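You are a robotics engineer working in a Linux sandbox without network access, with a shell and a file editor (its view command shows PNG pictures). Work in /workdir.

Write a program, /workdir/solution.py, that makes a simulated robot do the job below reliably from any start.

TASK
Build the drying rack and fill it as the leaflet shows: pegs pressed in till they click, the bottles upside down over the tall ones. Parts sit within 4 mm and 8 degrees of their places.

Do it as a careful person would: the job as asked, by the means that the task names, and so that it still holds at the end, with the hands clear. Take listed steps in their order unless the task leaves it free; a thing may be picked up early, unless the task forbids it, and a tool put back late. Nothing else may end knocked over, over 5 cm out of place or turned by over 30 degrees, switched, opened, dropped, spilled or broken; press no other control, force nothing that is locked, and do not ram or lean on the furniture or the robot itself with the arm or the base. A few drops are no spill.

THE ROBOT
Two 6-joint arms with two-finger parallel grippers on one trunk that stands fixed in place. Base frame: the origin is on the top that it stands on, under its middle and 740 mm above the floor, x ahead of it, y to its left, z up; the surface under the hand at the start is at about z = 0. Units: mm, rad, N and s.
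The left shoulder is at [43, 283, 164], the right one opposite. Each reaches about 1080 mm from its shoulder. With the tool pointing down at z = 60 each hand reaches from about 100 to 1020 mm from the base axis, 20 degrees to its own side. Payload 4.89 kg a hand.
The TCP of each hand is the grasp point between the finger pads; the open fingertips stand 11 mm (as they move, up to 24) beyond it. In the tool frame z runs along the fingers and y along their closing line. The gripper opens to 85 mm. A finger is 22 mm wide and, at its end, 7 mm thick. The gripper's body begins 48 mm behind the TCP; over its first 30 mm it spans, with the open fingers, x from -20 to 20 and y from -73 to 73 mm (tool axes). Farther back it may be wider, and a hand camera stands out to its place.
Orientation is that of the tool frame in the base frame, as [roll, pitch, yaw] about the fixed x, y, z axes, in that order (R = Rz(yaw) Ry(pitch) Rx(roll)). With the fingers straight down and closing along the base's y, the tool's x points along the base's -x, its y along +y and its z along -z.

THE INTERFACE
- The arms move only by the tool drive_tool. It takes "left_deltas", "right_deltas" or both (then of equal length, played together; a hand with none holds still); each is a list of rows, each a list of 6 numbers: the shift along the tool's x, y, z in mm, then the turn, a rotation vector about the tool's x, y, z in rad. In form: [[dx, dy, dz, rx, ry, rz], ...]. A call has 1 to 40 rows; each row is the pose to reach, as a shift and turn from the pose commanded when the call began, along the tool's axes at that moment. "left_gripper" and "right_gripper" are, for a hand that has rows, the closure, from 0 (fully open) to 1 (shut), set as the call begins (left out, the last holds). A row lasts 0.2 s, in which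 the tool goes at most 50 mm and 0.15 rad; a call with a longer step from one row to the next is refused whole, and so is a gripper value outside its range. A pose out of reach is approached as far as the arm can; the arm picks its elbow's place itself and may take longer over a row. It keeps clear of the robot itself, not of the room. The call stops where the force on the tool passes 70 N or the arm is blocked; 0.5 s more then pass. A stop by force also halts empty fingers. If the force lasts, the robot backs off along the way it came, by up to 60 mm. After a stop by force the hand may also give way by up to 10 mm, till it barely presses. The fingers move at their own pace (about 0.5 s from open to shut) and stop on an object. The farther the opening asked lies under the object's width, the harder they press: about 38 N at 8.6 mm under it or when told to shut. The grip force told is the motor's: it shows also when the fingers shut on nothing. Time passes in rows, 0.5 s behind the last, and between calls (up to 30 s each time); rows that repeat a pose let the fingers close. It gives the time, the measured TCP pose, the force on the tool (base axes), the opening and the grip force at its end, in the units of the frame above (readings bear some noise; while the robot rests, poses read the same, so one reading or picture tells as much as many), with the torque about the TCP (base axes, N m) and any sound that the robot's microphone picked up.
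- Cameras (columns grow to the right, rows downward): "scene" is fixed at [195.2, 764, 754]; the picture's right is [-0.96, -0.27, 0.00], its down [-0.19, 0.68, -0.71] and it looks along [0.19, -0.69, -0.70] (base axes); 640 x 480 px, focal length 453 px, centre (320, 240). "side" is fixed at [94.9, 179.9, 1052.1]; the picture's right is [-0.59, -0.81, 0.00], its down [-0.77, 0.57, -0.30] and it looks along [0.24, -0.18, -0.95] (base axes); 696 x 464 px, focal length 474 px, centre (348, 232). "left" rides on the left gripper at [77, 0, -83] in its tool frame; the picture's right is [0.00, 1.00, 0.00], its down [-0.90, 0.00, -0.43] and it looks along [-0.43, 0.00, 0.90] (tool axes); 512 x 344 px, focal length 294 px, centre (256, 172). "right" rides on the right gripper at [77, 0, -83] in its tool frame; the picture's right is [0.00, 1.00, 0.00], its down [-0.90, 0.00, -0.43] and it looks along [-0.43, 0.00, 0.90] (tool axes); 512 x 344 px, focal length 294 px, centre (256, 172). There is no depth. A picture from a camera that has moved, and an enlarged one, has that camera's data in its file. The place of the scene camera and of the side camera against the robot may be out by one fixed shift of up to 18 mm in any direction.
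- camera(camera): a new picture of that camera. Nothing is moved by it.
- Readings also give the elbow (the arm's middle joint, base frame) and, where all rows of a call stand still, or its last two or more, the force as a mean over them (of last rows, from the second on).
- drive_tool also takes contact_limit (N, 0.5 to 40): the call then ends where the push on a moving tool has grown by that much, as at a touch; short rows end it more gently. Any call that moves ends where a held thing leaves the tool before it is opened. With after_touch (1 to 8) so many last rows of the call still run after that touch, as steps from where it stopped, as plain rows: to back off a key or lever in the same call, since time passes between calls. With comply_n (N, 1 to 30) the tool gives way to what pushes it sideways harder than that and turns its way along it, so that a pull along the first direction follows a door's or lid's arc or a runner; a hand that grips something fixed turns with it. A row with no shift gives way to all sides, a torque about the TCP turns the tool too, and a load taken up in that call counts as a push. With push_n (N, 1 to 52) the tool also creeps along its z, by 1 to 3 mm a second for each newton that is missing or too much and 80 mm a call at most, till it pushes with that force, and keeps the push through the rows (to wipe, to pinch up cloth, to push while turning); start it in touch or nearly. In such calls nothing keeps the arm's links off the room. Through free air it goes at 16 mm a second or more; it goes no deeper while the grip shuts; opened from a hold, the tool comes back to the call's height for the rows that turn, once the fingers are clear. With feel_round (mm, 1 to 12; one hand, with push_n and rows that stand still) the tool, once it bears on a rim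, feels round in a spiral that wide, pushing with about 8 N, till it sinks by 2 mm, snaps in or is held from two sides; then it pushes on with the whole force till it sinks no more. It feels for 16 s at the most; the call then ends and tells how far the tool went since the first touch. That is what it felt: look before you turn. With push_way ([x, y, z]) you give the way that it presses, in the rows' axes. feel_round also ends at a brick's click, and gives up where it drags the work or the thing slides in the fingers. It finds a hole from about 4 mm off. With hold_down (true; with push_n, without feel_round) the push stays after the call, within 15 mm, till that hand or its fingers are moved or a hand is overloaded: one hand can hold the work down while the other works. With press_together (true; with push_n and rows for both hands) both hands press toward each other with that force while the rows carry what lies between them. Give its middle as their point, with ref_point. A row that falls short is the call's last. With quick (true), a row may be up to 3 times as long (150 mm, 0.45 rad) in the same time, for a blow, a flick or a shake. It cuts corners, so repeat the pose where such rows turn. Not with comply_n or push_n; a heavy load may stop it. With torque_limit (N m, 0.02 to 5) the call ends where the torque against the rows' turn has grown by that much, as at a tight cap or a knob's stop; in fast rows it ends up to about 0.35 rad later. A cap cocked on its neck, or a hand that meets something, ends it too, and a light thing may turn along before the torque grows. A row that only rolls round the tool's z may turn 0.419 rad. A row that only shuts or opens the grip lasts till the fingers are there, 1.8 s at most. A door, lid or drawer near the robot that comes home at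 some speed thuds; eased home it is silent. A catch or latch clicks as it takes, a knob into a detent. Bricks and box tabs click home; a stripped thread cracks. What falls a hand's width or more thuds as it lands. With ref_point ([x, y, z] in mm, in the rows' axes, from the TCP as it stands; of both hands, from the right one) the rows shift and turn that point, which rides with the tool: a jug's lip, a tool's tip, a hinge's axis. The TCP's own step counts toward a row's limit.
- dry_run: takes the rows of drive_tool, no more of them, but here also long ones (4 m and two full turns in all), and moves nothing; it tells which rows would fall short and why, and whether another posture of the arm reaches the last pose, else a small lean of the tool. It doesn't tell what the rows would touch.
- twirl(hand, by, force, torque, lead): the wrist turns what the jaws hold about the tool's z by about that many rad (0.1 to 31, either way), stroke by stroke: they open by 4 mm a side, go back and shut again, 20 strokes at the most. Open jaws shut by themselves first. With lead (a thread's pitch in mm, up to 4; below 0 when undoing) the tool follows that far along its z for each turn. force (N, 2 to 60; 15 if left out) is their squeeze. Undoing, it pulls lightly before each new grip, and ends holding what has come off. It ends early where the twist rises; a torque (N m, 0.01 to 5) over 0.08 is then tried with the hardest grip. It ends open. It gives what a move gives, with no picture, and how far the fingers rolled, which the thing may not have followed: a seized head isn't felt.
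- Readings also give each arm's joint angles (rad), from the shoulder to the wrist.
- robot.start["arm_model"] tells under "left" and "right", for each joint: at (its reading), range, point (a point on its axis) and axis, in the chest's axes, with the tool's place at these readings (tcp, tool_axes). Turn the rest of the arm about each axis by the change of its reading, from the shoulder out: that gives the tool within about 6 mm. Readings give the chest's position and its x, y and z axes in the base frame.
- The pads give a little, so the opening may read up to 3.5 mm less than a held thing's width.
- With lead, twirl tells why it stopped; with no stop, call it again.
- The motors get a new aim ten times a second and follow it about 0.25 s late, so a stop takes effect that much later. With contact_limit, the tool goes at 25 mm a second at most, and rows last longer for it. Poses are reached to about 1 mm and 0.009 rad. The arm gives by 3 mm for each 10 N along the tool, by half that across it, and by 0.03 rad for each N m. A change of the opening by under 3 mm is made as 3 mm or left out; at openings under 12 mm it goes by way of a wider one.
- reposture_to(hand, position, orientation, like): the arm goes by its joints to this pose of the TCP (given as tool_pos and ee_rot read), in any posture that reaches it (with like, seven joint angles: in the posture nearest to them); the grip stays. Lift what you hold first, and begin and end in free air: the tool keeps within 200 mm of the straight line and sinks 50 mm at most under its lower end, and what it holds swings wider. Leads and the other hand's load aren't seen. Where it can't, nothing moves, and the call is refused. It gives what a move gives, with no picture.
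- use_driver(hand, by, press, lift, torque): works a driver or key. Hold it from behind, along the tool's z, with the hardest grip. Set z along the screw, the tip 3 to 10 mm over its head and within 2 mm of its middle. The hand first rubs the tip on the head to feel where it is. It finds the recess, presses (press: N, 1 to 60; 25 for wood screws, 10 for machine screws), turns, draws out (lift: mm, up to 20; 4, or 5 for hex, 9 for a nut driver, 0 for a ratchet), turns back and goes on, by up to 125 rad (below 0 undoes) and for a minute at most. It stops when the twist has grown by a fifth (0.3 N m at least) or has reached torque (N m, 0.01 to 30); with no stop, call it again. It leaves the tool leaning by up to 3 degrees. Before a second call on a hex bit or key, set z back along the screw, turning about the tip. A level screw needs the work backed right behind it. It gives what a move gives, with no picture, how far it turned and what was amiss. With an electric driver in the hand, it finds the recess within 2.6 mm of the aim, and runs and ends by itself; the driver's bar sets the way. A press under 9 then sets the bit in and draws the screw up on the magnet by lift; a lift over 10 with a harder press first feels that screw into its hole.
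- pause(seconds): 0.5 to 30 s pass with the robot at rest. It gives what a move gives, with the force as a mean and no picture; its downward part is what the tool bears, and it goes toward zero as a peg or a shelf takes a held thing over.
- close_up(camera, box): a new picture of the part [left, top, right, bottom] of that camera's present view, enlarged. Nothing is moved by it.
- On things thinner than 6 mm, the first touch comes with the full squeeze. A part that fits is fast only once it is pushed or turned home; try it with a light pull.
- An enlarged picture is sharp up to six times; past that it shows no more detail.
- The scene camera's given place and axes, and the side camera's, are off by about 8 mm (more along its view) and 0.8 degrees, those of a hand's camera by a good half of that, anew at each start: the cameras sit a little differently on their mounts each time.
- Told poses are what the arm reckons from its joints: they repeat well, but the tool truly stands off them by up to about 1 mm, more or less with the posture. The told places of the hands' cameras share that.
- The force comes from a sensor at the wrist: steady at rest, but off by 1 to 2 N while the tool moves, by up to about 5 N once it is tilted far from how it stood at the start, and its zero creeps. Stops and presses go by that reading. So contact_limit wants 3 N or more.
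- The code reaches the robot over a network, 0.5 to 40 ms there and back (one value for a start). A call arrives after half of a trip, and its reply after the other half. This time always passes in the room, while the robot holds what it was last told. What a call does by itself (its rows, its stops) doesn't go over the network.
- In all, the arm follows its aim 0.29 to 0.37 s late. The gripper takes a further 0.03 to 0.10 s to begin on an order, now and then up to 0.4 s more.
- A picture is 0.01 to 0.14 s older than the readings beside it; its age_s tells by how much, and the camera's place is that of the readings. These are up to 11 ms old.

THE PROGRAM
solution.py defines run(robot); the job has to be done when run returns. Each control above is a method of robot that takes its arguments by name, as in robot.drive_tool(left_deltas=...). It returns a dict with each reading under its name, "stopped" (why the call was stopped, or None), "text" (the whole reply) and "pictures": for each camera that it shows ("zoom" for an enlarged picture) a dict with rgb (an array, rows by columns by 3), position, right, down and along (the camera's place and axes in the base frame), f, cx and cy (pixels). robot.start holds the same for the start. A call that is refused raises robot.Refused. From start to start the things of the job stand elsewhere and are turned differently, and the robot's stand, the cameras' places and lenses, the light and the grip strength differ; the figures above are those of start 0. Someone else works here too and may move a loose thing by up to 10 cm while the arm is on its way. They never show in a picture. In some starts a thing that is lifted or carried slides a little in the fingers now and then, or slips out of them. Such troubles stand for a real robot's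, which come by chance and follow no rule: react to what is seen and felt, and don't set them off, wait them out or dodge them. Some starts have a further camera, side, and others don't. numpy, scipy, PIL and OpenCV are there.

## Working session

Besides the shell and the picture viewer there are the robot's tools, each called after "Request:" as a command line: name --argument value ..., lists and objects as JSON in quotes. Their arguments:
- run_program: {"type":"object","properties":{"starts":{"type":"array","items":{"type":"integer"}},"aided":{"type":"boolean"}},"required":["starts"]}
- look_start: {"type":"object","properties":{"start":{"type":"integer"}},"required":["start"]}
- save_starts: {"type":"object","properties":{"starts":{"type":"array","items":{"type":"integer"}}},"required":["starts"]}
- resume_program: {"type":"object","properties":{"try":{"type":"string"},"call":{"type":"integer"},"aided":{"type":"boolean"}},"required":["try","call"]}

Start 0 reads:
time: 0.0
left_tool_pos: [512.8, 227.4, 316.5]
left_ee_rot: [-3.141, 0.0, -3.142]
left_contact_force: [0.0, 0.0, 0.0]
left_moment: [0.0, 0.0, 0.0]
left_finger_gap: 85.2
left_grip_force: 0.1
left_joint angles: [0.126, -0.04, 0.0, 1.688, 1.648, 1.571, 0.126]
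left_elbow: [42.0, 414.9, 589.1]
right_tool_pos: [600.7, -140.7, 243.2]
right_ee_rot: [3.141, 0.0, -3.142]
right_contact_force: [0.0, 0.0, 0.0]
right_moment: [0.0, 0.0, 0.0]
right_finger_gap: 85.2
right_grip_force: 0.0
right_joint angles: [0.255, 0.267, 0.0, 1.534, 1.799, 1.571, 0.255]
right_elbow: [165.9, -385.1, 574.1]
chest position: [-0.0, 0.1, 164.0]
chest axes: [[1.0, 0.0, 0.0], [0.0, 1.0, 0.0], [0.0, 0.0, 1.0]]
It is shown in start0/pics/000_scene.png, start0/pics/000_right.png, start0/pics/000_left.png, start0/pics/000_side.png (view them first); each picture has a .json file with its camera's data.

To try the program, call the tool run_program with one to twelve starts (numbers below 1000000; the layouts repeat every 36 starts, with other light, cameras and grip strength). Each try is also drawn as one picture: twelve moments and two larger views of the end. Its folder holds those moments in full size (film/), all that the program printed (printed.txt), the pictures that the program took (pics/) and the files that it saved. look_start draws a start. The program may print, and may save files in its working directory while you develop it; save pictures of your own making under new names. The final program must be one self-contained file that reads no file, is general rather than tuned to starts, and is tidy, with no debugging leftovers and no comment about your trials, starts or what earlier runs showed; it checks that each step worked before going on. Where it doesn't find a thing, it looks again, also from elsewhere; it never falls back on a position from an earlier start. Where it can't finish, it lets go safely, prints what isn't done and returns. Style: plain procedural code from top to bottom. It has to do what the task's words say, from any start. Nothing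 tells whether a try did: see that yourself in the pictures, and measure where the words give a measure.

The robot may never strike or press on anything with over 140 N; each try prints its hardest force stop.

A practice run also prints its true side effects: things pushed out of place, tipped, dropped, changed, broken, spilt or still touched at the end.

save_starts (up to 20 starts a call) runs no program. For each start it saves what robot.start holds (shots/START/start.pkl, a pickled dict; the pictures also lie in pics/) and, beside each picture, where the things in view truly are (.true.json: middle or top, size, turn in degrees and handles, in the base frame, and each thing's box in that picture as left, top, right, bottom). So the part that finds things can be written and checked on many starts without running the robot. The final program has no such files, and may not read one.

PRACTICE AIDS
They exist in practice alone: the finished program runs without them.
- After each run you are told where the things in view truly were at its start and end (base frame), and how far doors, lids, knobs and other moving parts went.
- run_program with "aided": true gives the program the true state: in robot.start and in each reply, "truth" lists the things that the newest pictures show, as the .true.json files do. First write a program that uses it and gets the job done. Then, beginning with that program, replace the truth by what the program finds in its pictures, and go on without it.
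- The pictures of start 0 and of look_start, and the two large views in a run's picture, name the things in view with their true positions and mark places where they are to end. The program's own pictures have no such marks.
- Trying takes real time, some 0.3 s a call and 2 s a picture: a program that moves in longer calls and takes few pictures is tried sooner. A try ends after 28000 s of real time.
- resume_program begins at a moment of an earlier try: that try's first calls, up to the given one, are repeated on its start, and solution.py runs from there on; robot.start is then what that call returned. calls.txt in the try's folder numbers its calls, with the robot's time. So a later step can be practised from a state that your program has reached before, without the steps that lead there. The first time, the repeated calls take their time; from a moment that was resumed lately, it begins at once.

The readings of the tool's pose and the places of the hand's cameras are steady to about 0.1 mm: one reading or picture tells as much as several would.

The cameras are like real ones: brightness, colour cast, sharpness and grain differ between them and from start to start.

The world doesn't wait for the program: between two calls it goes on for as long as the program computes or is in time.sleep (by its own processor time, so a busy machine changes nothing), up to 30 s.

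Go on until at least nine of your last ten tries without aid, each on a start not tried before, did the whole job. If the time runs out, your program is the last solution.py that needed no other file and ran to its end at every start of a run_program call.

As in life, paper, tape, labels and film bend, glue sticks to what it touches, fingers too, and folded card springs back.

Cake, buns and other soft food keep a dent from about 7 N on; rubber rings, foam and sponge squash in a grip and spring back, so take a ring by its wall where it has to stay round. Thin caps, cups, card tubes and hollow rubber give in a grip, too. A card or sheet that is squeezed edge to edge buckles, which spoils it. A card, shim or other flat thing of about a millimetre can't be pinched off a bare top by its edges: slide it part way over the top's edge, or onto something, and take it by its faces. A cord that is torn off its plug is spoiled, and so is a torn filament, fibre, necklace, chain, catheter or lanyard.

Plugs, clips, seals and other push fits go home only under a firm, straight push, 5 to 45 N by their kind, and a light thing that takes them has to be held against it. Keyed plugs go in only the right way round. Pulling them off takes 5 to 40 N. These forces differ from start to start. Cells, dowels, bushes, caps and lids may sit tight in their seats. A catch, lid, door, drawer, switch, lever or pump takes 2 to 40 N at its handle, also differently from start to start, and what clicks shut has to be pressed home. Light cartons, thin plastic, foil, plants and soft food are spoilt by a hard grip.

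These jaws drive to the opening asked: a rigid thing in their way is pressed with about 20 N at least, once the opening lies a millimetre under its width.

```bash
cd /workdir; ls -laR . | head -50; cat start0/pics/*.json; nproc; free -g; python3 -V
```

```text
.:
total 16
drwxr-xr-x  4 agent agent 4096 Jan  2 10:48 .
drwxr-xr-x 22 root  root  4096 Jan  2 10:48 ..
drwxr-xr-x  2 agent agent 4096 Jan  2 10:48 pics
drwxr-xr-x  3 agent agent 4096 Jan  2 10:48 start0

./pics:
total 8
drwxr-xr-x 2 agent agent 4096 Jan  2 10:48 .
drwxr-xr-x 4 agent agent 4096 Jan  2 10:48 ..

./start0:
total 12
drwxr-xr-x 3 agent agent 4096 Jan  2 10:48 .
drwxr-xr-x 4 agent agent 4096 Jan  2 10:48 ..
drwxr-xr-x 2 agent agent 4096 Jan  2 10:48 pics

./start0/pics:
total 1472
drwxr-xr-x 2 agent agent   4096 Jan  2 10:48 .
drwxr-xr-x 3 agent agent   4096 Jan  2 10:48 ..
-rw-r--r-- 1 agent agent    193 Jan  1  1970 000_left.json
-rw-r--r-- 1 agent agent 245212 Jan  1  1970 000_left.png
-rw-r--r-- 1 agent agent    195 Jan  1  1970 000_right.json
-rw-r--r-- 1 agent agent 201792 Jan  1  1970 000_right.png
-rw-r--r-- 1 agent agent    193 Jan  1  1970 000_scene.json
-rw-r--r-- 1 agent agent 479162 Jan  1  1970 000_scene.png
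-rw-r--r-- 1 agent agent    195 Jan  1  1970 000_side.json
-rw-r--r-- 1 agent agent 551369 Jan  1  1970 000_side.png
{"position": [435.3, 226.4, 399.1], "right": [0.0007, 1.0, -0.001], "down": [0.9028, -0.0002, 0.4302], "along": [0.4302, -0.0012, -0.9028], "f": 293.9, "cx": 256.0, "cy": 172.0, "age_s": 0.038}{"position": [523.6, -140.0, 325.9], "right": [0.0011, 1.0, -0.0007], "down": [0.9028, -0.0008, 0.4302], "along": [0.4302, -0.0012, -0.9028], "f": 293.9, "cx": 256.0, "cy": 172.0, "age_s": 0.032}{"position": [195.2, 764.0, 754.0], "right": [-0.9635, -0.2678, 0.0], "down": [-0.1878, 0.6755, -0.713], "along": [0.191, -0.687, -0.7011], "f": 452.7, "cx": 320.0, "cy": 240.0, "age_s": 0.092}{"position": [94.9, 179.9, 1052.1], "right": [-0.5933, -0.805, 0.0], "down": [-0.7672, 0.5655, -0.3028], "along": [0.2437, -0.1797, -0.9531], "f": 473.9, "cx": 348.0, "cy": 232.0, "age_s": 0.075}2
               total        used        free      shared  buff/cache   available
Mem:               3           0           3           0           0           3
Swap:              0           0           0
Python 3.13.15
```

View /workdir/start0/pics/000_scene.png

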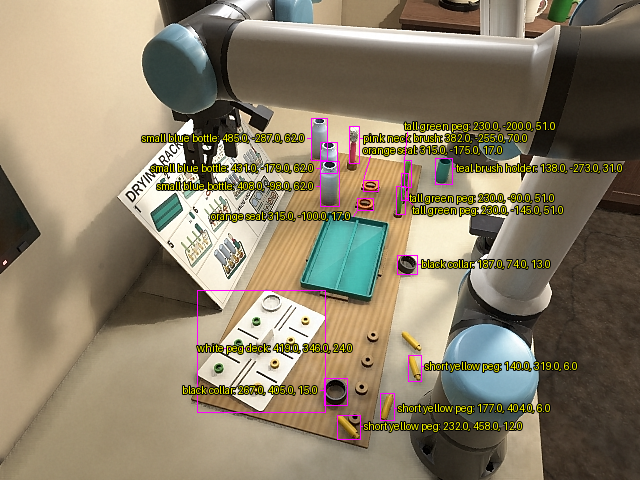

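View /workdir/start0/pics/000_right.png

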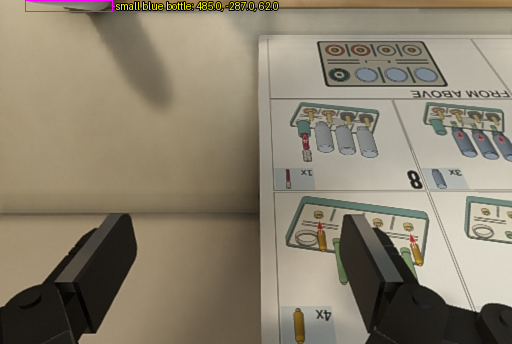

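View /workdir/start0/pics/000_left.png

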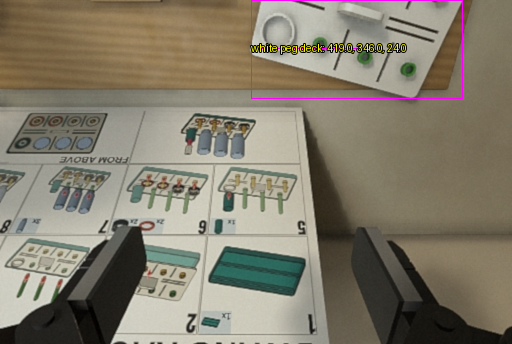

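View /workdir/start0/pics/000_side.png

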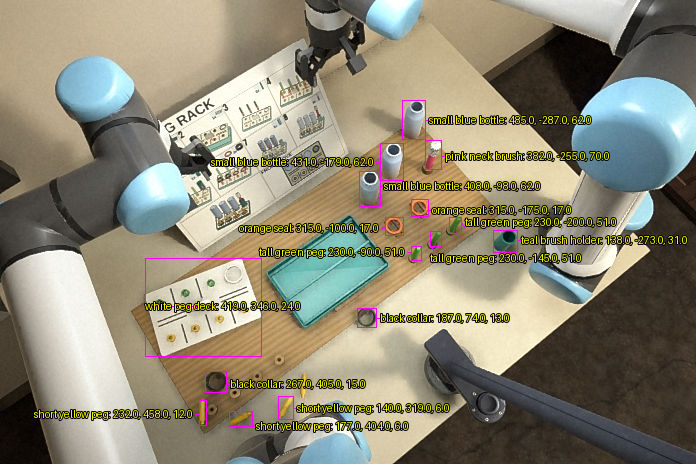

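Request:
save_starts --starts '[0,1,2,3,4,5,6,7,8,9,10,11,12,13,14,15,16,17,18,19]'

```text
shots/0: start.pkl, pics/000_scene.true.json, pics/000_right.true.json, pics/000_left.true.json, pics/000_side.true.json
shots/1: start.pkl, pics/000_scene.true.json, pics/000_right.true.json, pics/000_left.true.json, pics/000_side.true.json
shots/2: start.pkl, pics/000_scene.true.json, pics/000_right.true.json, pics/000_left.true.json, pics/000_side.true.json
shots/3: start.pkl, pics/000_scene.true.json, pics/000_right.true.json, pics/000_left.true.json, pics/000_side.true.json
shots/4: start.pkl, pics/000_scene.true.json, pics/000_right.true.json, pics/000_left.true.json, pics/000_side.true.json
shots/5: start.pkl, pics/000_scene.true.json, pics/000_right.true.json, pics/000_left.true.json, pics/000_side.true.json
shots/6: start.pkl, pics/000_scene.true.json, pics/000_right.true.json, pics/000_left.true.json, pics/000_side.true.json
shots/7: start.pkl, pics/000_scene.true.json, pics/000_right.true.json, pics/000_left.true.json, pics/000_side.true.json
shots/8: start.pkl, pics/000_scene.true.json, pics/000_right.true.json, pics/000_left.true.json, pics/000_side.true.json
shots/9: start.pkl, pics/000_scene.true.json, pics/000_right.true.json, pics/000_left.true.json, pics/000_side.true.json
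shots/10: start.pkl, pics/000_scene.true.json, pics/000_right.true.json, pics/000_left.true.json, pics/000_side.true.json
shots/11: start.pkl, pics/000_scene.true.json, pics/000_right.true.json, pics/000_left.true.json, pics/000_side.true.json
shots/12: start.pkl, pics/000_scene.true.json, pics/000_right.true.json, pics/000_left.true.json, pics/000_side.true.json
shots/13: start.pkl, pics/000_scene.true.json, pics/000_right.true.json, pics/000_left.true.json, pics/000_side.true.json
shots/14: start.pkl, pics/000_scene.true.json, pics/000_right.true.json, pics/000_left.true.json, pics/000_side.true.json
shots/15: start.pkl, pics/000_scene.true.json, pics/000_right.true.json, pics/000_left.true.json, pics/000_side.true.json
shots/16: start.pkl, pics/000_scene.true.json, pics/000_right.true.json, pics/000_left.true.json, pics/000_side.true.json
shots/17: start.pkl, pics/000_scene.true.json, pics/000_right.true.json, pics/000_left.true.json, pics/000_side.true.json
shots/18: start.pkl, pics/000_scene.true.json, pics/000_right.true.json, pics/000_left.true.json, pics/000_side.true.json
shots/19: start.pkl, pics/000_scene.true.json, pics/000_right.true.json, pics/000_left.true.json, pics/000_side.true.json
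```

Request:
save_starts --starts '[20,21,22,23,24,25,26,27,28,29,30,31,32,33,34,35]'

```text
shots/20: start.pkl, pics/000_scene.true.json, pics/000_right.true.json, pics/000_left.true.json, pics/000_side.true.json
shots/21: start.pkl, pics/000_scene.true.json, pics/000_right.true.json, pics/000_left.true.json, pics/000_side.true.json
shots/22: start.pkl, pics/000_scene.true.json, pics/000_right.true.json, pics/000_left.true.json, pics/000_side.true.json
shots/23: start.pkl, pics/000_scene.true.json, pics/000_right.true.json, pics/000_left.true.json, pics/000_side.true.json
shots/24: start.pkl, pics/000_scene.true.json, pics/000_right.true.json, pics/000_left.true.json, pics/000_side.true.json
shots/25: start.pkl, pics/000_scene.true.json, pics/000_right.true.json, pics/000_left.true.json, pics/000_side.true.json
shots/26: start.pkl, pics/000_scene.true.json, pics/000_right.true.json, pics/000_left.true.json, pics/000_side.true.json
shots/27: start.pkl, pics/000_scene.true.json, pics/000_right.true.json, pics/000_left.true.json, pics/000_side.true.json
shots/28: start.pkl, pics/000_scene.true.json, pics/000_right.true.json, pics/000_left.true.json, pics/000_side.true.json
shots/29: start.pkl, pics/000_scene.true.json, pics/000_right.true.json, pics/000_left.true.json, pics/000_side.true.json
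shots/30: start.pkl, pics/000_scene.true.json, pics/000_right.true.json, pics/000_left.true.json, pics/000_side.true.json
shots/31: start.pkl, pics/000_scene.true.json, pics/000_right.true.json, pics/000_left.true.json, pics/000_side.true.json
shots/32: start.pkl, pics/000_scene.true.json, pics/000_right.true.json, pics/000_left.true.json, pics/000_side.true.json
shots/33: start.pkl, pics/000_scene.true.json, pics/000_right.true.json, pics/000_left.true.json, pics/000_side.true.json
shots/34: start.pkl, pics/000_scene.true.json, pics/000_right.true.json, pics/000_left.true.json, pics/000_side.true.json
shots/35: start.pkl, pics/000_scene.true.json, pics/000_right.true.json, pics/000_left.true.json, pics/000_side.true.json
```

```bash
cd /workdir; ls -R shots/0; cat shots/0/pics/000_scene.true.json; echo; cat shots/0/pics/000_side.true.json; echo; python3 -c "
import pickle
d=pickle.load(open('shots/0/start.pkl','rb'))
for k,v in d.items():
    if k=='pictures':
        for c,p in v.items(): print(c,{a:(b if a!='rgb' else b.shape) for a,b in p.items()})
    else: print(k,v)
"; pip list 2>/dev/null
```

```text
shots/0:
pics
start.pkl

shots/0/pics:
000_left.json
000_left.png
000_left.true.json
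000_right.json
000_right.png
000_right.true.json
000_scene.json
000_scene.png
000_scene.true.json
000_side.json
000_side.png
000_side.true.json
{"time_s": 0.0, "things": [{"name": "white peg deck", "centre": [419.0, 346.0, 24.0], "size": [223.0, 143.0, 36.0], "yaw": -104.0, "tilt": 0, "foot_top_z": [6.0, 42.0], "box": [197, 290, 325, 412]}, {"name": "small blue bottle", "centre": [408.0, -98.0, 62.0], "size": [44.0, 44.0, 112.0], "yaw": 25.0, "tilt": 0, "foot_top_z": [6.0, 118.0], "box": [320, 161, 339, 206]}, {"name": "small blue bottle", "centre": [431.0, -179.0, 62.0], "size": [44.0, 44.0, 112.0], "yaw": -141.0, "tilt": 0, "foot_top_z": [6.0, 118.0], "box": [320, 142, 337, 173]}, {"name": "small blue bottle", "centre": [485.0, -287.0, 62.0], "size": [44.0, 44.0, 112.0], "yaw": -132.0, "tilt": 0, "foot_top_z": [6.0, 118.0], "box": [311, 118, 327, 160]}, {"name": "black collar", "centre": [267.0, 405.0, 15.0], "size": [40.0, 38.0, 18.0], "yaw": 81.0, "tilt": 0, "foot_top_z": [6.0, 24.0], "box": [324, 378, 347, 405]}, {"name": "orange seal", "centre": [315.0, -100.0, 17.0], "size": [40.0, 38.0, 6.0], "yaw": -90.0, "tilt": 0, "foot_top_z": [14.0, 20.0], "box": [357, 198, 373, 210]}, {"name": "black collar", "centre": [187.0, 74.0, 13.0], "size": [40.0, 38.0, 18.0], "yaw": 50.0, "tilt": 14, "foot_top_z": [-2.0, 29.0], "box": [397, 255, 417, 274]}, {"name": "orange seal", "centre": [315.0, -175.0, 17.0], "size": [40.0, 38.0, 6.0], "yaw": -90.0, "tilt": 0, "foot_top_z": [14.0, 20.0], "box": [363, 180, 378, 191]}, {"name": "teal brush holder", "centre": [138.0, -273.0, 31.0], "size": [33.0, 33.0, 62.0], "yaw": 107.0, "tilt": 0, "foot_top_z": [0.0, 62.0], "box": [435, 158, 452, 184]}, {"name": "pink neck brush", "centre": [382.0, -255.0, 70.0], "size": [22.0, 22.0, 128.0], "yaw":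 -90.0, "tilt": 0, "foot_top_z": [6.0, 134.0], "box": [349, 126, 359, 163]}, {"name": "tall green peg", "centre": [230.0, -90.0, 51.0], "size": [13.0, 13.0, 86.0], "yaw": -90.0, "tilt": 0, "foot_top_z": [8.0, 94.0], "box": [396, 186, 405, 214]}, {"name": "tall green peg", "centre": [230.0, -145.0, 51.0], "size": [13.0, 13.0, 86.0], "yaw": -90.0, "tilt": 0, "foot_top_z": [8.0, 94.0], "box": [401, 173, 408, 200]}, {"name": "tall green peg", "centre": [230.0, -200.0, 51.0], "size": [13.0, 13.0, 86.0], "yaw": -90.0, "tilt": 0, "foot_top_z": [8.0, 94.0], "box": [404, 160, 411, 187]}, {"name": "short yellow peg", "centre": [140.0, 319.0, 6.0], "size": [13.0, 13.0, 48.0], "yaw": -157.0, "tilt": 91, "foot_top_z": [-3.0, 16.0], "box": [408, 355, 421, 381]}, {"name": "short yellow peg", "centre": [232.0, 458.0, 12.0], "size": [13.0, 13.0, 48.0], "yaw": 54.0, "tilt": 91, "foot_top_z": [4.0, 20.0], "box": [337, 415, 360, 439]}, {"name": "short yellow peg", "centre": [177.0, 404.0, 6.0], "size": [13.0, 13.0, 48.0], "yaw": 82.0, "tilt": 91, "foot_top_z": [0.0, 13.0], "box": [380, 393, 394, 420]}]}
{"time_s": 0.0, "things": [{"name": "white peg deck", "centre": [419.0, 346.0, 24.0], "size": [223.0, 143.0, 36.0], "yaw": -104.0, "tilt": 0, "foot_top_z": [6.0, 42.0], "box": [145, 258, 261, 356]}, {"name": "small blue bottle", "centre": [408.0, -98.0, 62.0], "size": [44.0, 44.0, 112.0], "yaw": 25.0, "tilt": 0, "foot_top_z": [6.0, 118.0], "box": [359, 171, 380, 206]}, {"name": "small blue bottle", "centre": [431.0, -179.0, 62.0], "size": [44.0, 44.0, 112.0], "yaw": -141.0, "tilt": 0, "foot_top_z": [6.0, 118.0], "box": [380, 143, 403, 180]}, {"name": "small blue bottle", "centre": [485.0, -287.0, 62.0], "size": [44.0, 44.0, 112.0], "yaw": -132.0, "tilt": 0, "foot_top_z": [6.0, 118.0], "box":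 [402, 100, 425, 139]}, {"name": "black collar", "centre": [267.0, 405.0, 15.0], "size": [40.0, 38.0, 18.0], "yaw": 81.0, "tilt": 0, "foot_top_z": [6.0, 24.0], "box": [205, 371, 226, 392]}, {"name": "orange seal", "centre": [315.0, -100.0, 17.0], "size": [40.0, 38.0, 6.0], "yaw": -90.0, "tilt": 0, "foot_top_z": [14.0, 20.0], "box": [385, 217, 403, 235]}, {"name": "black collar", "centre": [187.0, 74.0, 13.0], "size": [40.0, 38.0, 18.0], "yaw": 50.0, "tilt": 14, "foot_top_z": [-2.0, 29.0], "box": [357, 308, 376, 327]}, {"name": "orange seal", "centre": [315.0, -175.0, 17.0], "size": [40.0, 38.0, 6.0], "yaw": -90.0, "tilt": 0, "foot_top_z": [14.0, 20.0], "box": [411, 199, 428, 216]}, {"name": "teal brush holder", "centre": [138.0, -273.0, 31.0], "size": [33.0, 33.0, 62.0], "yaw": 107.0, "tilt": 0, "foot_top_z": [0.0, 62.0], "box": [493, 230, 517, 252]}, {"name": "pink neck brush", "centre": [382.0, -255.0, 70.0], "size": [22.0, 22.0, 128.0], "yaw": -90.0, "tilt": 0, "foot_top_z": [6.0, 134.0], "box": [425, 140, 441, 169]}, {"name": "tall green peg", "centre": [230.0, -90.0, 51.0], "size": [13.0, 13.0, 86.0], "yaw": -90.0, "tilt": 0, "foot_top_z": [8.0, 94.0], "box": [411, 246, 421, 260]}, {"name": "tall green peg", "centre": [230.0, -145.0, 51.0], "size": [13.0, 13.0, 86.0], "yaw": -90.0, "tilt": 0, "foot_top_z": [8.0, 94.0], "box": [430, 231, 441, 246]}, {"name": "tall green peg", "centre": [230.0, -200.0, 51.0], "size": [13.0, 13.0, 86.0], "yaw": -90.0, "tilt": 0, "foot_top_z": [8.0, 94.0], "box": [449, 217, 461, 233]}, {"name": "short yellow peg", "centre": [140.0, 319.0, 6.0], "size": [13.0, 13.0, 48.0], "yaw": -157.0, "tilt": 91, "foot_top_z": [-3.0, 16.0], "box": [278, 396, 293, 419]}, {"name": "short yellow peg", "centre": [232.0, 458.0, 12.0], "size": [13.0, 13.0,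 48.0], "yaw": 54.0, "tilt": 91, "foot_top_z": [4.0, 20.0], "box": [199, 400, 206, 425]}, {"name": "short yellow peg", "centre": [177.0, 404.0, 6.0], "size": [13.0, 13.0, 48.0], "yaw": 82.0, "tilt": 91, "foot_top_z": [0.0, 13.0], "box": [229, 411, 252, 426]}]}
stopped None
text time: 0.0
left_tool_pos: [512.8, 227.4, 316.5]
left_ee_rot: [-3.141, 0.0, -3.142]
left_contact_force: [0.0, 0.0, 0.0]
left_moment: [0.0, 0.0, 0.0]
left_finger_gap: 85.2
left_grip_force: 0.1
left_joint angles: [0.126, -0.04, 0.0, 1.688, 1.648, 1.571, 0.126]
left_elbow: [42.0, 414.9, 589.1]
right_tool_pos: [600.7, -140.7, 243.2]
right_ee_rot: [3.141, 0.0, -3.142]
right_contact_force: [0.0, 0.0, 0.0]
right_moment: [0.0, 0.0, 0.0]
right_finger_gap: 85.2
right_grip_force: 0.0
right_joint angles: [0.255, 0.267, 0.0, 1.534, 1.799, 1.571, 0.255]
right_elbow: [165.9, -385.1, 574.1]
chest position: [-0.0, 0.1, 164.0]
chest axes: [[1.0, 0.0, 0.0], [0.0, 1.0, 0.0], [0.0, 0.0, 1.0]]
time 0.0
left_tool_pos [512.8, 227.4, 316.5]
left_ee_rot [-3.141, 0.0, -3.142]
left_contact_force [0.0, 0.0, 0.0]
left_moment [0.0, 0.0, 0.0]
left_finger_gap 85.2
left_grip_force 0.1
left_joint angles [0.126, -0.04, 0.0, 1.688, 1.648, 1.571, 0.126]
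left_elbow [42.0, 414.9, 589.1]
right_tool_pos [600.7, -140.7, 243.2]
right_ee_rot [3.141, 0.0, -3.142]
right_contact_force [0.0, 0.0, 0.0]
right_moment [0.0, 0.0, 0.0]
right_finger_gap 85.2
right_grip_force 0.0
right_joint angles [0.255, 0.267, 0.0, 1.534, 1.799, 1.571, 0.255]
right_elbow [165.9, -385.1, 574.1]
chest position [-0.0, 0.1, 164.0]
chest axes [[1.0, 0.0, 0.0], [0.0, 1.0, 0.0], [0.0, 0.0, 1.0]]
scene {'position': array([195.2, 764. , 754. ]), 'right': array([-0.9635, -0.2678,  0.    ]), 'down': array([-0.1878,  0.6755, -0.713 ]), 'along': array([ 0.191 , -0.687 , -0.7011]), 'f': 452.7, 'cx': 320.0, 'cy': 240.0, 'age_s': 0.092, 'rgb': (480, 640, 3)}
right {'position': array([ 523.6, -140. ,  325.9]), 'right': array([ 1.1e-03,  1.0e+00, -7.0e-04]), 'down': array([ 9.028e-01, -8.000e-04,  4.302e-01]), 'along': array([ 0.4302, -0.0012, -0.9028]), 'f': 293.9, 'cx': 256.0, 'cy': 172.0, 'age_s': 0.032, 'rgb': (344, 512, 3)}
left {'position': array([435.3, 226.4, 399.1]), 'right': array([ 7.e-04,  1.e+00, -1.e-03]), 'down': array([ 9.028e-01, -2.000e-04,  4.302e-01]), 'along': array([ 0.4302, -0.0012, -0.9028]), 'f': 293.9, 'cx': 256.0, 'cy': 172.0, 'age_s': 0.038, 'rgb': (344, 512, 3)}
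side {'position': array([  94.9,  179.9, 1052.1]), 'right': array([-0.5933, -0.805 ,  0.    ]), 'down': array([-0.7672,  0.5655, -0.3028]), 'along': array([ 0.2437, -0.1797, -0.9531]), 'f': 473.9, 'cx': 348.0, 'cy': 232.0, 'age_s': 0.075, 'rgb': (464, 696, 3)}
arm_model {'left': {'at': [0.12619, -0.04102, 0.0, 1.68861, 1.64777, 1.57062, 0.12619], 'range': [[-2.96706, 2.96706], [-1.65806, 1.95477], [0.0, 0.0], [0.03491, 2.86234], [-1.15192, 4.76475], [-2.96706, 2.96706], [-3.05433, 3.05433]], 'point': [[60.0, 420.0, 0.0], [42.6, 283.1, 0.0], [42.6, 283.1, 0.0], [41.8, 415.2, 424.7], [429.6, 366.0, 394.6], [413.6, 240.0, 394.6], [512.8, 227.4, 294.6]], 'axis': [[0.0, 0.0, -1.0], [0.1259, 0.992, 0.0], [0.0, 0.0, 0.0], [0.1259, 0.992, 0.0], [-0.1259, -0.992, 0.0], [0.992, -0.1259, 0.0001], [-0.0001, 0.0002, 1.0]], 'slides': [False, False, False, False, False, False, False], 'tcp': [512.8, 227.4, 152.6], 'tool_axes': [[-1.0, 0.0, -0.0001], [0.0, 1.0, -0.0002], [0.0001, -0.0002, -1.0]]}, 'right': {'at': [0.25499, 0.26634, 0.0, 1.53327, 1.79943, 1.57062, 0.25534], 'range': [[-2.96706, 2.96706], [-1.65806, 1.95477], [0.0, 0.0], [0.03491, 2.86234], [-1.15192, 4.76475], [-2.96706, 2.96706], [-3.05433, 3.05433]], 'point': [[60.0, -420.0, 0.0], [25.2, -286.5, 0.0], [25.2, -286.5, 0.0], [166.5, -385.0, 410.1], [535.9, -288.8, 321.2], [503.9, -165.9, 321.2], [600.6, -140.6, 221.1]], 'axis': [[0.0, 0.0, 1.0], [-0.2522, 0.9677, 0.0], [0.0, 0.0, 0.0], [-0.2522, 0.9677, 0.0], [0.2522, -0.9677, 0.0], [-0.9677, -0.2522, 0.0001], [-0.0002, 0.0002, -1.0]], 'slides': [False, False, False, False, False, False, False], 'tcp': [600.6, -140.6, 79.1], 'tool_axes': [[-1.0, 0.0003, 0.0002], [0.0003, 1.0, 0.0002], [-0.0002, 0.0002, -1.0]]}}
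```

```bash
cd /workdir; cat > montage.py <<'E'
import sys, pickle
from PIL import Image, ImageDraw
import numpy as np
def mont(ims, cols, out, labels=None):
    w=max(i.width for i in ims); h=max(i.height for i in ims)
    rows=(len(ims)+cols-1)//cols
    M=Image.new('RGB',(w*cols,h*rows))
    for k,i in enumerate(ims):
        i=i.copy()
        if labels: ImageDraw.Draw(i).text((4,4),str(labels[k]),fill=(255,255,0))
        M.paste(i,((k%cols)*w,(k//cols)*h))
    M.save(out)
if __name__=='__main__':
    cam=sys.argv[1]; ss=[int(a) for a in sys.argv[2:]]
    ims=[Image.fromarray(pickle.load(open(f'shots/{s}/start.pkl','rb'))['pictures'][cam]['rgb']) for s in ss]
    mont(ims,3,'m.png',ss)
E
python3 montage.py side 0 1 2 3 4 5 6 7 8; python3 - <<'E'
import json,pickle,glob
for s in range(36):
    d=pickle.load(open(f'shots/{s}/start.pkl','rb'))
    th={}
    for c in ['scene','side','left','right']:
        try:
            for t in json.load(open(f'shots/{s}/pics/000_{c}.true.json'))['things']:
                th[(t['name'],tuple(t['centre']))]=t
        except Exception as e: print('no',c)
    from collections import Counter
    print(s, list(d['pictures']), d['left_tool_pos'], d['right_tool_pos'], d['chest position'], dict(Counter(k[0] for k in th)))
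E
```

```text
0 ['scene', 'right', 'left', 'side'] [512.8, 227.4, 316.5] [600.7, -140.7, 243.2] [-0.0, 0.1, 164.0] {'white peg deck': 1, 'small blue bottle': 3, 'black collar': 2, 'orange seal': 2, 'teal brush holder': 1, 'pink neck brush': 1, 'tall green peg': 3, 'short yellow peg': 3}
1 ['scene', 'right', 'left', 'side'] [551.8, 97.9, 316.1] [661.8, -348.1, 289.4] [0.0, -0.1, 164.0] {'white peg deck': 1, 'small blue bottle': 3, 'black collar': 2, 'orange seal': 2, 'teal brush holder': 1, 'pink neck brush': 1, 'tall green peg': 3, 'short yellow peg': 3}
2 ['scene', 'right', 'left', 'side'] [525.1, 197.2, 264.7] [539.6, -270.3, 297.8] [0.0, 0.1, 164.1] {'white peg deck': 1, 'small blue bottle': 3, 'black collar': 2, 'orange seal': 2, 'teal brush holder': 1, 'pink neck brush': 1, 'tall green peg': 3, 'short yellow peg': 3}
3 ['scene', 'right', 'left', 'side'] [604.9, 163.3, 245.7] [609.0, -307.7, 242.7] [0.1, 0.2, 164.0] {'white peg deck': 1, 'small blue bottle': 3, 'black collar': 2, 'orange seal': 2, 'teal brush holder': 1, 'pink neck brush': 1, 'tall green peg': 3, 'short yellow peg': 3}
4 ['scene', 'right', 'left', 'side'] [289.2, 887.5, 287.4] [559.9, -35.6, 269.6] [0.1, -0.1, 163.9] {'white peg deck': 1, 'small blue bottle': 3, 'black collar': 2, 'orange seal': 2, 'teal brush holder': 1, 'pink neck brush': 1, 'tall green peg': 3, 'short yellow peg': 3}
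5 ['scene', 'right', 'left', 'side'] [548.0, 120.9, 289.1] [639.4, -378.9, 283.6] [0.0, -0.1, 164.0] {'white peg deck': 1, 'small blue bottle': 3, 'black collar': 2, 'orange seal': 2, 'teal brush holder': 1, 'pink neck brush': 1, 'tall green peg': 3, 'short yellow peg': 3}
6 ['scene', 'right', 'left', 'side'] [532.2, 177.0, 282.2] [556.5, -371.6, 349.9] [0.1, -0.2, 164.0] {'white peg deck': 1, 'small blue bottle': 3, 'black collar': 2, 'orange seal': 2, 'teal brush holder': 1, 'pink neck brush': 1, 'tall green peg': 3, 'short yellow peg': 3}
7 ['scene', 'right', 'left', 'side'] [555.6, 75.3, 333.7] [519.7, -310.9, 268.1] [0.1, -0.0, 164.0] {'white peg deck': 1, 'small blue bottle': 3, 'black collar': 2, 'orange seal': 2, 'teal brush holder': 1, 'pink neck brush': 1, 'tall green peg': 3, 'short yellow peg': 3}
8 ['scene', 'right', 'left', 'side'] [525.9, 196.1, 275.6] [506.1, -241.6, 317.7] [0.0, -0.1, 164.1] {'white peg deck': 1, 'small blue bottle': 3, 'black collar': 2, 'orange seal': 2, 'teal brush holder': 1, 'pink neck brush': 1, 'tall green peg': 3, 'short yellow peg': 3}
9 ['scene', 'right', 'left', 'side'] [589.6, 280.2, 264.8] [523.7, -201.3, 283.7] [0.2, 0.1, 163.9] {'white peg deck': 1, 'small blue bottle': 3, 'black collar': 2, 'orange seal': 2, 'teal brush holder': 1, 'pink neck brush': 1, 'tall green peg': 3, 'short yellow peg': 3}
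10 ['scene', 'right', 'left', 'side'] [474.9, 2.1, 273.8] [465.5, -424.4, 269.9] [-0.0, 0.2, 164.0] {'white peg deck': 1, 'small blue bottle': 3, 'black collar': 2, 'orange seal': 2, 'teal brush holder': 1, 'pink neck brush': 1, 'tall green peg': 3, 'short yellow peg': 3}
11 ['scene', 'right', 'left', 'side'] [554.1, 86.6, 304.8] [558.5, -349.2, 300.0] [-0.1, 0.0, 164.1] {'white peg deck': 1, 'small blue bottle': 3, 'black collar': 2, 'orange seal': 2, 'teal brush holder': 1, 'pink neck brush': 1, 'tall green peg': 3, 'short yellow peg': 3}
12 ['scene', 'right', 'left', 'side'] [620.3, 327.1, 323.7] [580.2, -143.6, 314.4] [-0.1, 0.0, 163.8] {'white peg deck': 1, 'small blue bottle': 3, 'black collar': 2, 'orange seal': 2, 'teal brush holder': 1, 'pink neck brush': 1, 'tall green peg': 3, 'short yellow peg': 3}
13 ['scene', 'right', 'left', 'side'] [612.3, 449.5, 344.2] [580.1, -188.4, 278.2] [0.2, 0.1, 163.9] {'white peg deck': 1, 'small blue bottle': 3, 'black collar': 2, 'orange seal': 2, 'teal brush holder': 1, 'pink neck brush': 1, 'tall green peg': 3, 'short yellow peg': 3}
14 ['scene', 'right', 'left', 'side'] [599.8, 123.9, 252.6] [511.4, -436.5, 323.0] [-0.1, 0.0, 164.0] {'white peg deck': 1, 'small blue bottle': 3, 'black collar': 2, 'orange seal': 2, 'teal brush holder': 1, 'pink neck brush': 1, 'tall green peg': 3, 'short yellow peg': 3}
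15 ['scene', 'right', 'left', 'side'] [616.3, 117.4, 247.0] [595.6, -422.7, 328.3] [-0.0, -0.2, 164.1] {'white peg deck': 1, 'small blue bottle': 3, 'black collar': 2, 'orange seal': 2, 'teal brush holder': 1, 'pink neck brush': 1, 'tall green peg': 3, 'short yellow peg': 3}
16 ['scene', 'right', 'left', 'side'] [531.0, 181.1, 341.6] [583.7, -290.9, 246.5] [-0.0, -0.2, 163.9] {'white peg deck': 1, 'small blue bottle': 3, 'black collar': 2, 'orange seal': 2, 'teal brush holder': 1, 'pink neck brush': 1, 'tall green peg': 3, 'short yellow peg': 3}
17 ['scene', 'right', 'left', 'side'] [614.8, 415.7, 270.2] [549.1, -110.9, 295.6] [0.2, -0.0, 164.1] {'white peg deck': 1, 'small blue bottle': 3, 'black collar': 2, 'orange seal': 2, 'teal brush holder': 1, 'pink neck brush': 1, 'tall green peg': 3, 'short yellow peg': 3}
18 ['scene', 'right', 'left', 'side'] [505.5, 244.0, 257.1] [619.5, -266.4, 313.2] [0.0, -0.1, 163.9] {'white peg deck': 1, 'small blue bottle': 3, 'black collar': 2, 'orange seal': 2, 'teal brush holder': 1, 'pink neck brush': 1, 'tall green peg': 3, 'short yellow peg': 3}
19 ['scene', 'right', 'left', 'side'] [517.6, 216.2, 300.6] [639.5, -295.1, 248.8] [-0.1, 0.0, 164.0] {'white peg deck': 1, 'small blue bottle': 3, 'black collar': 2, 'orange seal': 2, 'teal brush holder': 1, 'pink neck brush': 1, 'tall green peg': 3, 'short yellow peg': 3}
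20 ['scene', 'right', 'left', 'side'] [551.8, 99.8, 327.4] [481.8, -286.6, 309.9] [0.1, -0.2, 164.0] {'white peg deck': 1, 'small blue bottle': 3, 'black collar': 2, 'orange seal': 2, 'teal brush holder': 1, 'pink neck brush': 1, 'tall green peg': 3, 'short yellow peg': 3}
21 ['scene', 'right', 'left', 'side'] [556.7, 66.4, 311.0] [644.4, -425.9, 283.3] [-0.1, -0.1, 163.8] {'white peg deck': 1, 'small blue bottle': 3, 'black collar': 2, 'orange seal': 2, 'pink neck brush': 1, 'tall green peg': 3, 'short yellow peg': 4}
22 ['scene', 'right', 'left', 'side'] [625.5, 249.5, 268.7] [545.3, -320.5, 304.0] [0.1, 0.2, 163.9] {'white peg deck': 1, 'small blue bottle': 3, 'black collar': 2, 'orange seal': 2, 'teal brush holder': 1, 'pink neck brush': 1, 'tall green peg': 3, 'short yellow peg': 3}
23 ['scene', 'right', 'left', 'side'] [356.3, 718.6, 250.9] [551.1, -103.4, 245.1] [-0.1, -0.1, 164.0] {'white peg deck': 1, 'small blue bottle': 3, 'black collar': 2, 'orange seal': 2, 'teal brush holder': 1, 'pink neck brush': 1, 'tall green peg': 3, 'short yellow peg': 3}
24 ['scene', 'right', 'left', 'side'] [533.3, 173.8, 350.4] [520.7, -310.0, 308.9] [-0.1, -0.0, 164.0] {'white peg deck': 1, 'small blue bottle': 3, 'black collar': 2, 'orange seal': 2, 'teal brush holder': 1, 'pink neck brush': 1, 'tall green peg': 3, 'short yellow peg': 3}
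25 ['scene', 'right', 'left', 'side'] [549.9, 107.2, 314.5] [523.6, -387.4, 304.3] [0.0, -0.1, 163.8] {'white peg deck': 1, 'small blue bottle': 3, 'black collar': 2, 'orange seal': 2, 'teal brush holder': 1, 'pink neck brush': 1, 'tall green peg': 3, 'short yellow peg': 3}
26 ['scene', 'right', 'left', 'side'] [505.6, 243.9, 253.9] [581.2, -169.6, 340.5] [-0.0, -0.1, 164.0] {'white peg deck': 1, 'small blue bottle': 3, 'black collar': 2, 'orange seal': 2, 'teal brush holder': 1, 'pink neck brush': 1, 'tall green peg': 3, 'short yellow peg': 3}
27 ['scene', 'right', 'left', 'side'] [558.5, 50.7, 244.3] [607.6, -356.2, 295.2] [-0.1, -0.1, 164.1] {'white peg deck': 1, 'small blue bottle': 3, 'black collar': 2, 'orange seal': 2, 'teal brush holder': 1, 'pink neck brush': 1, 'tall green peg': 3, 'short yellow peg': 3}
28 ['scene', 'right', 'left', 'side'] [641.2, 90.2, 274.1] [497.4, -358.9, 299.2] [0.0, 0.1, 164.1] {'white peg deck': 1, 'small blue bottle': 3, 'black collar': 2, 'orange seal': 2, 'teal brush holder': 1, 'pink neck brush': 1, 'tall green peg': 3, 'short yellow peg': 3}
29 ['scene', 'right', 'left', 'side'] [544.2, 135.8, 241.7] [600.5, -327.9, 322.8] [-0.0, -0.1, 164.1] {'white peg deck': 1, 'small blue bottle': 3, 'black collar': 2, 'orange seal': 2, 'teal brush holder': 1, 'pink neck brush': 1, 'tall green peg': 3, 'short yellow peg': 3}
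30 ['scene', 'right', 'left', 'side'] [556.8, 69.3, 294.7] [534.4, -282.1, 337.3] [0.1, -0.1, 164.0] {'white peg deck': 1, 'small blue bottle': 3, 'black collar': 2, 'orange seal': 2, 'teal brush holder': 1, 'pink neck brush': 1, 'tall green peg': 3, 'short yellow peg': 3}
31 ['scene', 'right', 'left', 'side'] [589.5, 165.0, 243.1] [662.6, -402.9, 301.6] [-0.1, 0.1, 163.8] {'white peg deck': 1, 'small blue bottle': 3, 'black collar': 2, 'orange seal': 2, 'teal brush holder': 1, 'pink neck brush': 1, 'tall green peg': 3, 'short yellow peg': 3}
32 ['scene', 'right', 'left', 'side'] [568.0, 178.3, 302.5] [568.5, -284.4, 306.8] [-0.3, 0.0, 164.0] {'white peg deck': 1, 'small blue bottle': 3, 'black collar': 2, 'orange seal': 2, 'teal brush holder': 1, 'pink neck brush': 1, 'tall green peg': 3, 'short yellow peg': 3}
33 ['scene', 'right', 'left', 'side'] [512.0, 229.3, 286.2] [545.9, -128.0, 294.8] [0.0, -0.0, 164.0] {'white peg deck': 1, 'small blue bottle': 3, 'black collar': 2, 'orange seal': 2, 'teal brush holder': 1, 'pink neck brush': 1, 'tall green peg': 3, 'short yellow peg': 3}
34 ['scene', 'right', 'left', 'side'] [467.5, 309.1, 310.6] [560.2, -33.7, 258.1] [0.1, -0.1, 164.0] {'white peg deck': 1, 'small blue bottle': 3, 'black collar': 2, 'orange seal': 2, 'teal brush holder': 1, 'pink neck brush': 1, 'tall green peg': 3, 'short yellow peg': 3}
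35 ['scene', 'right', 'left', 'side'] [607.0, 220.3, 302.8] [596.1, -351.8, 316.0] [0.1, 0.1, 163.8] {'white peg deck': 1, 'small blue bottle': 3, 'black collar': 2, 'orange seal': 2, 'teal brush holder': 1, 'pink neck brush': 1, 'tall green peg': 3, 'short yellow peg': 3}
```

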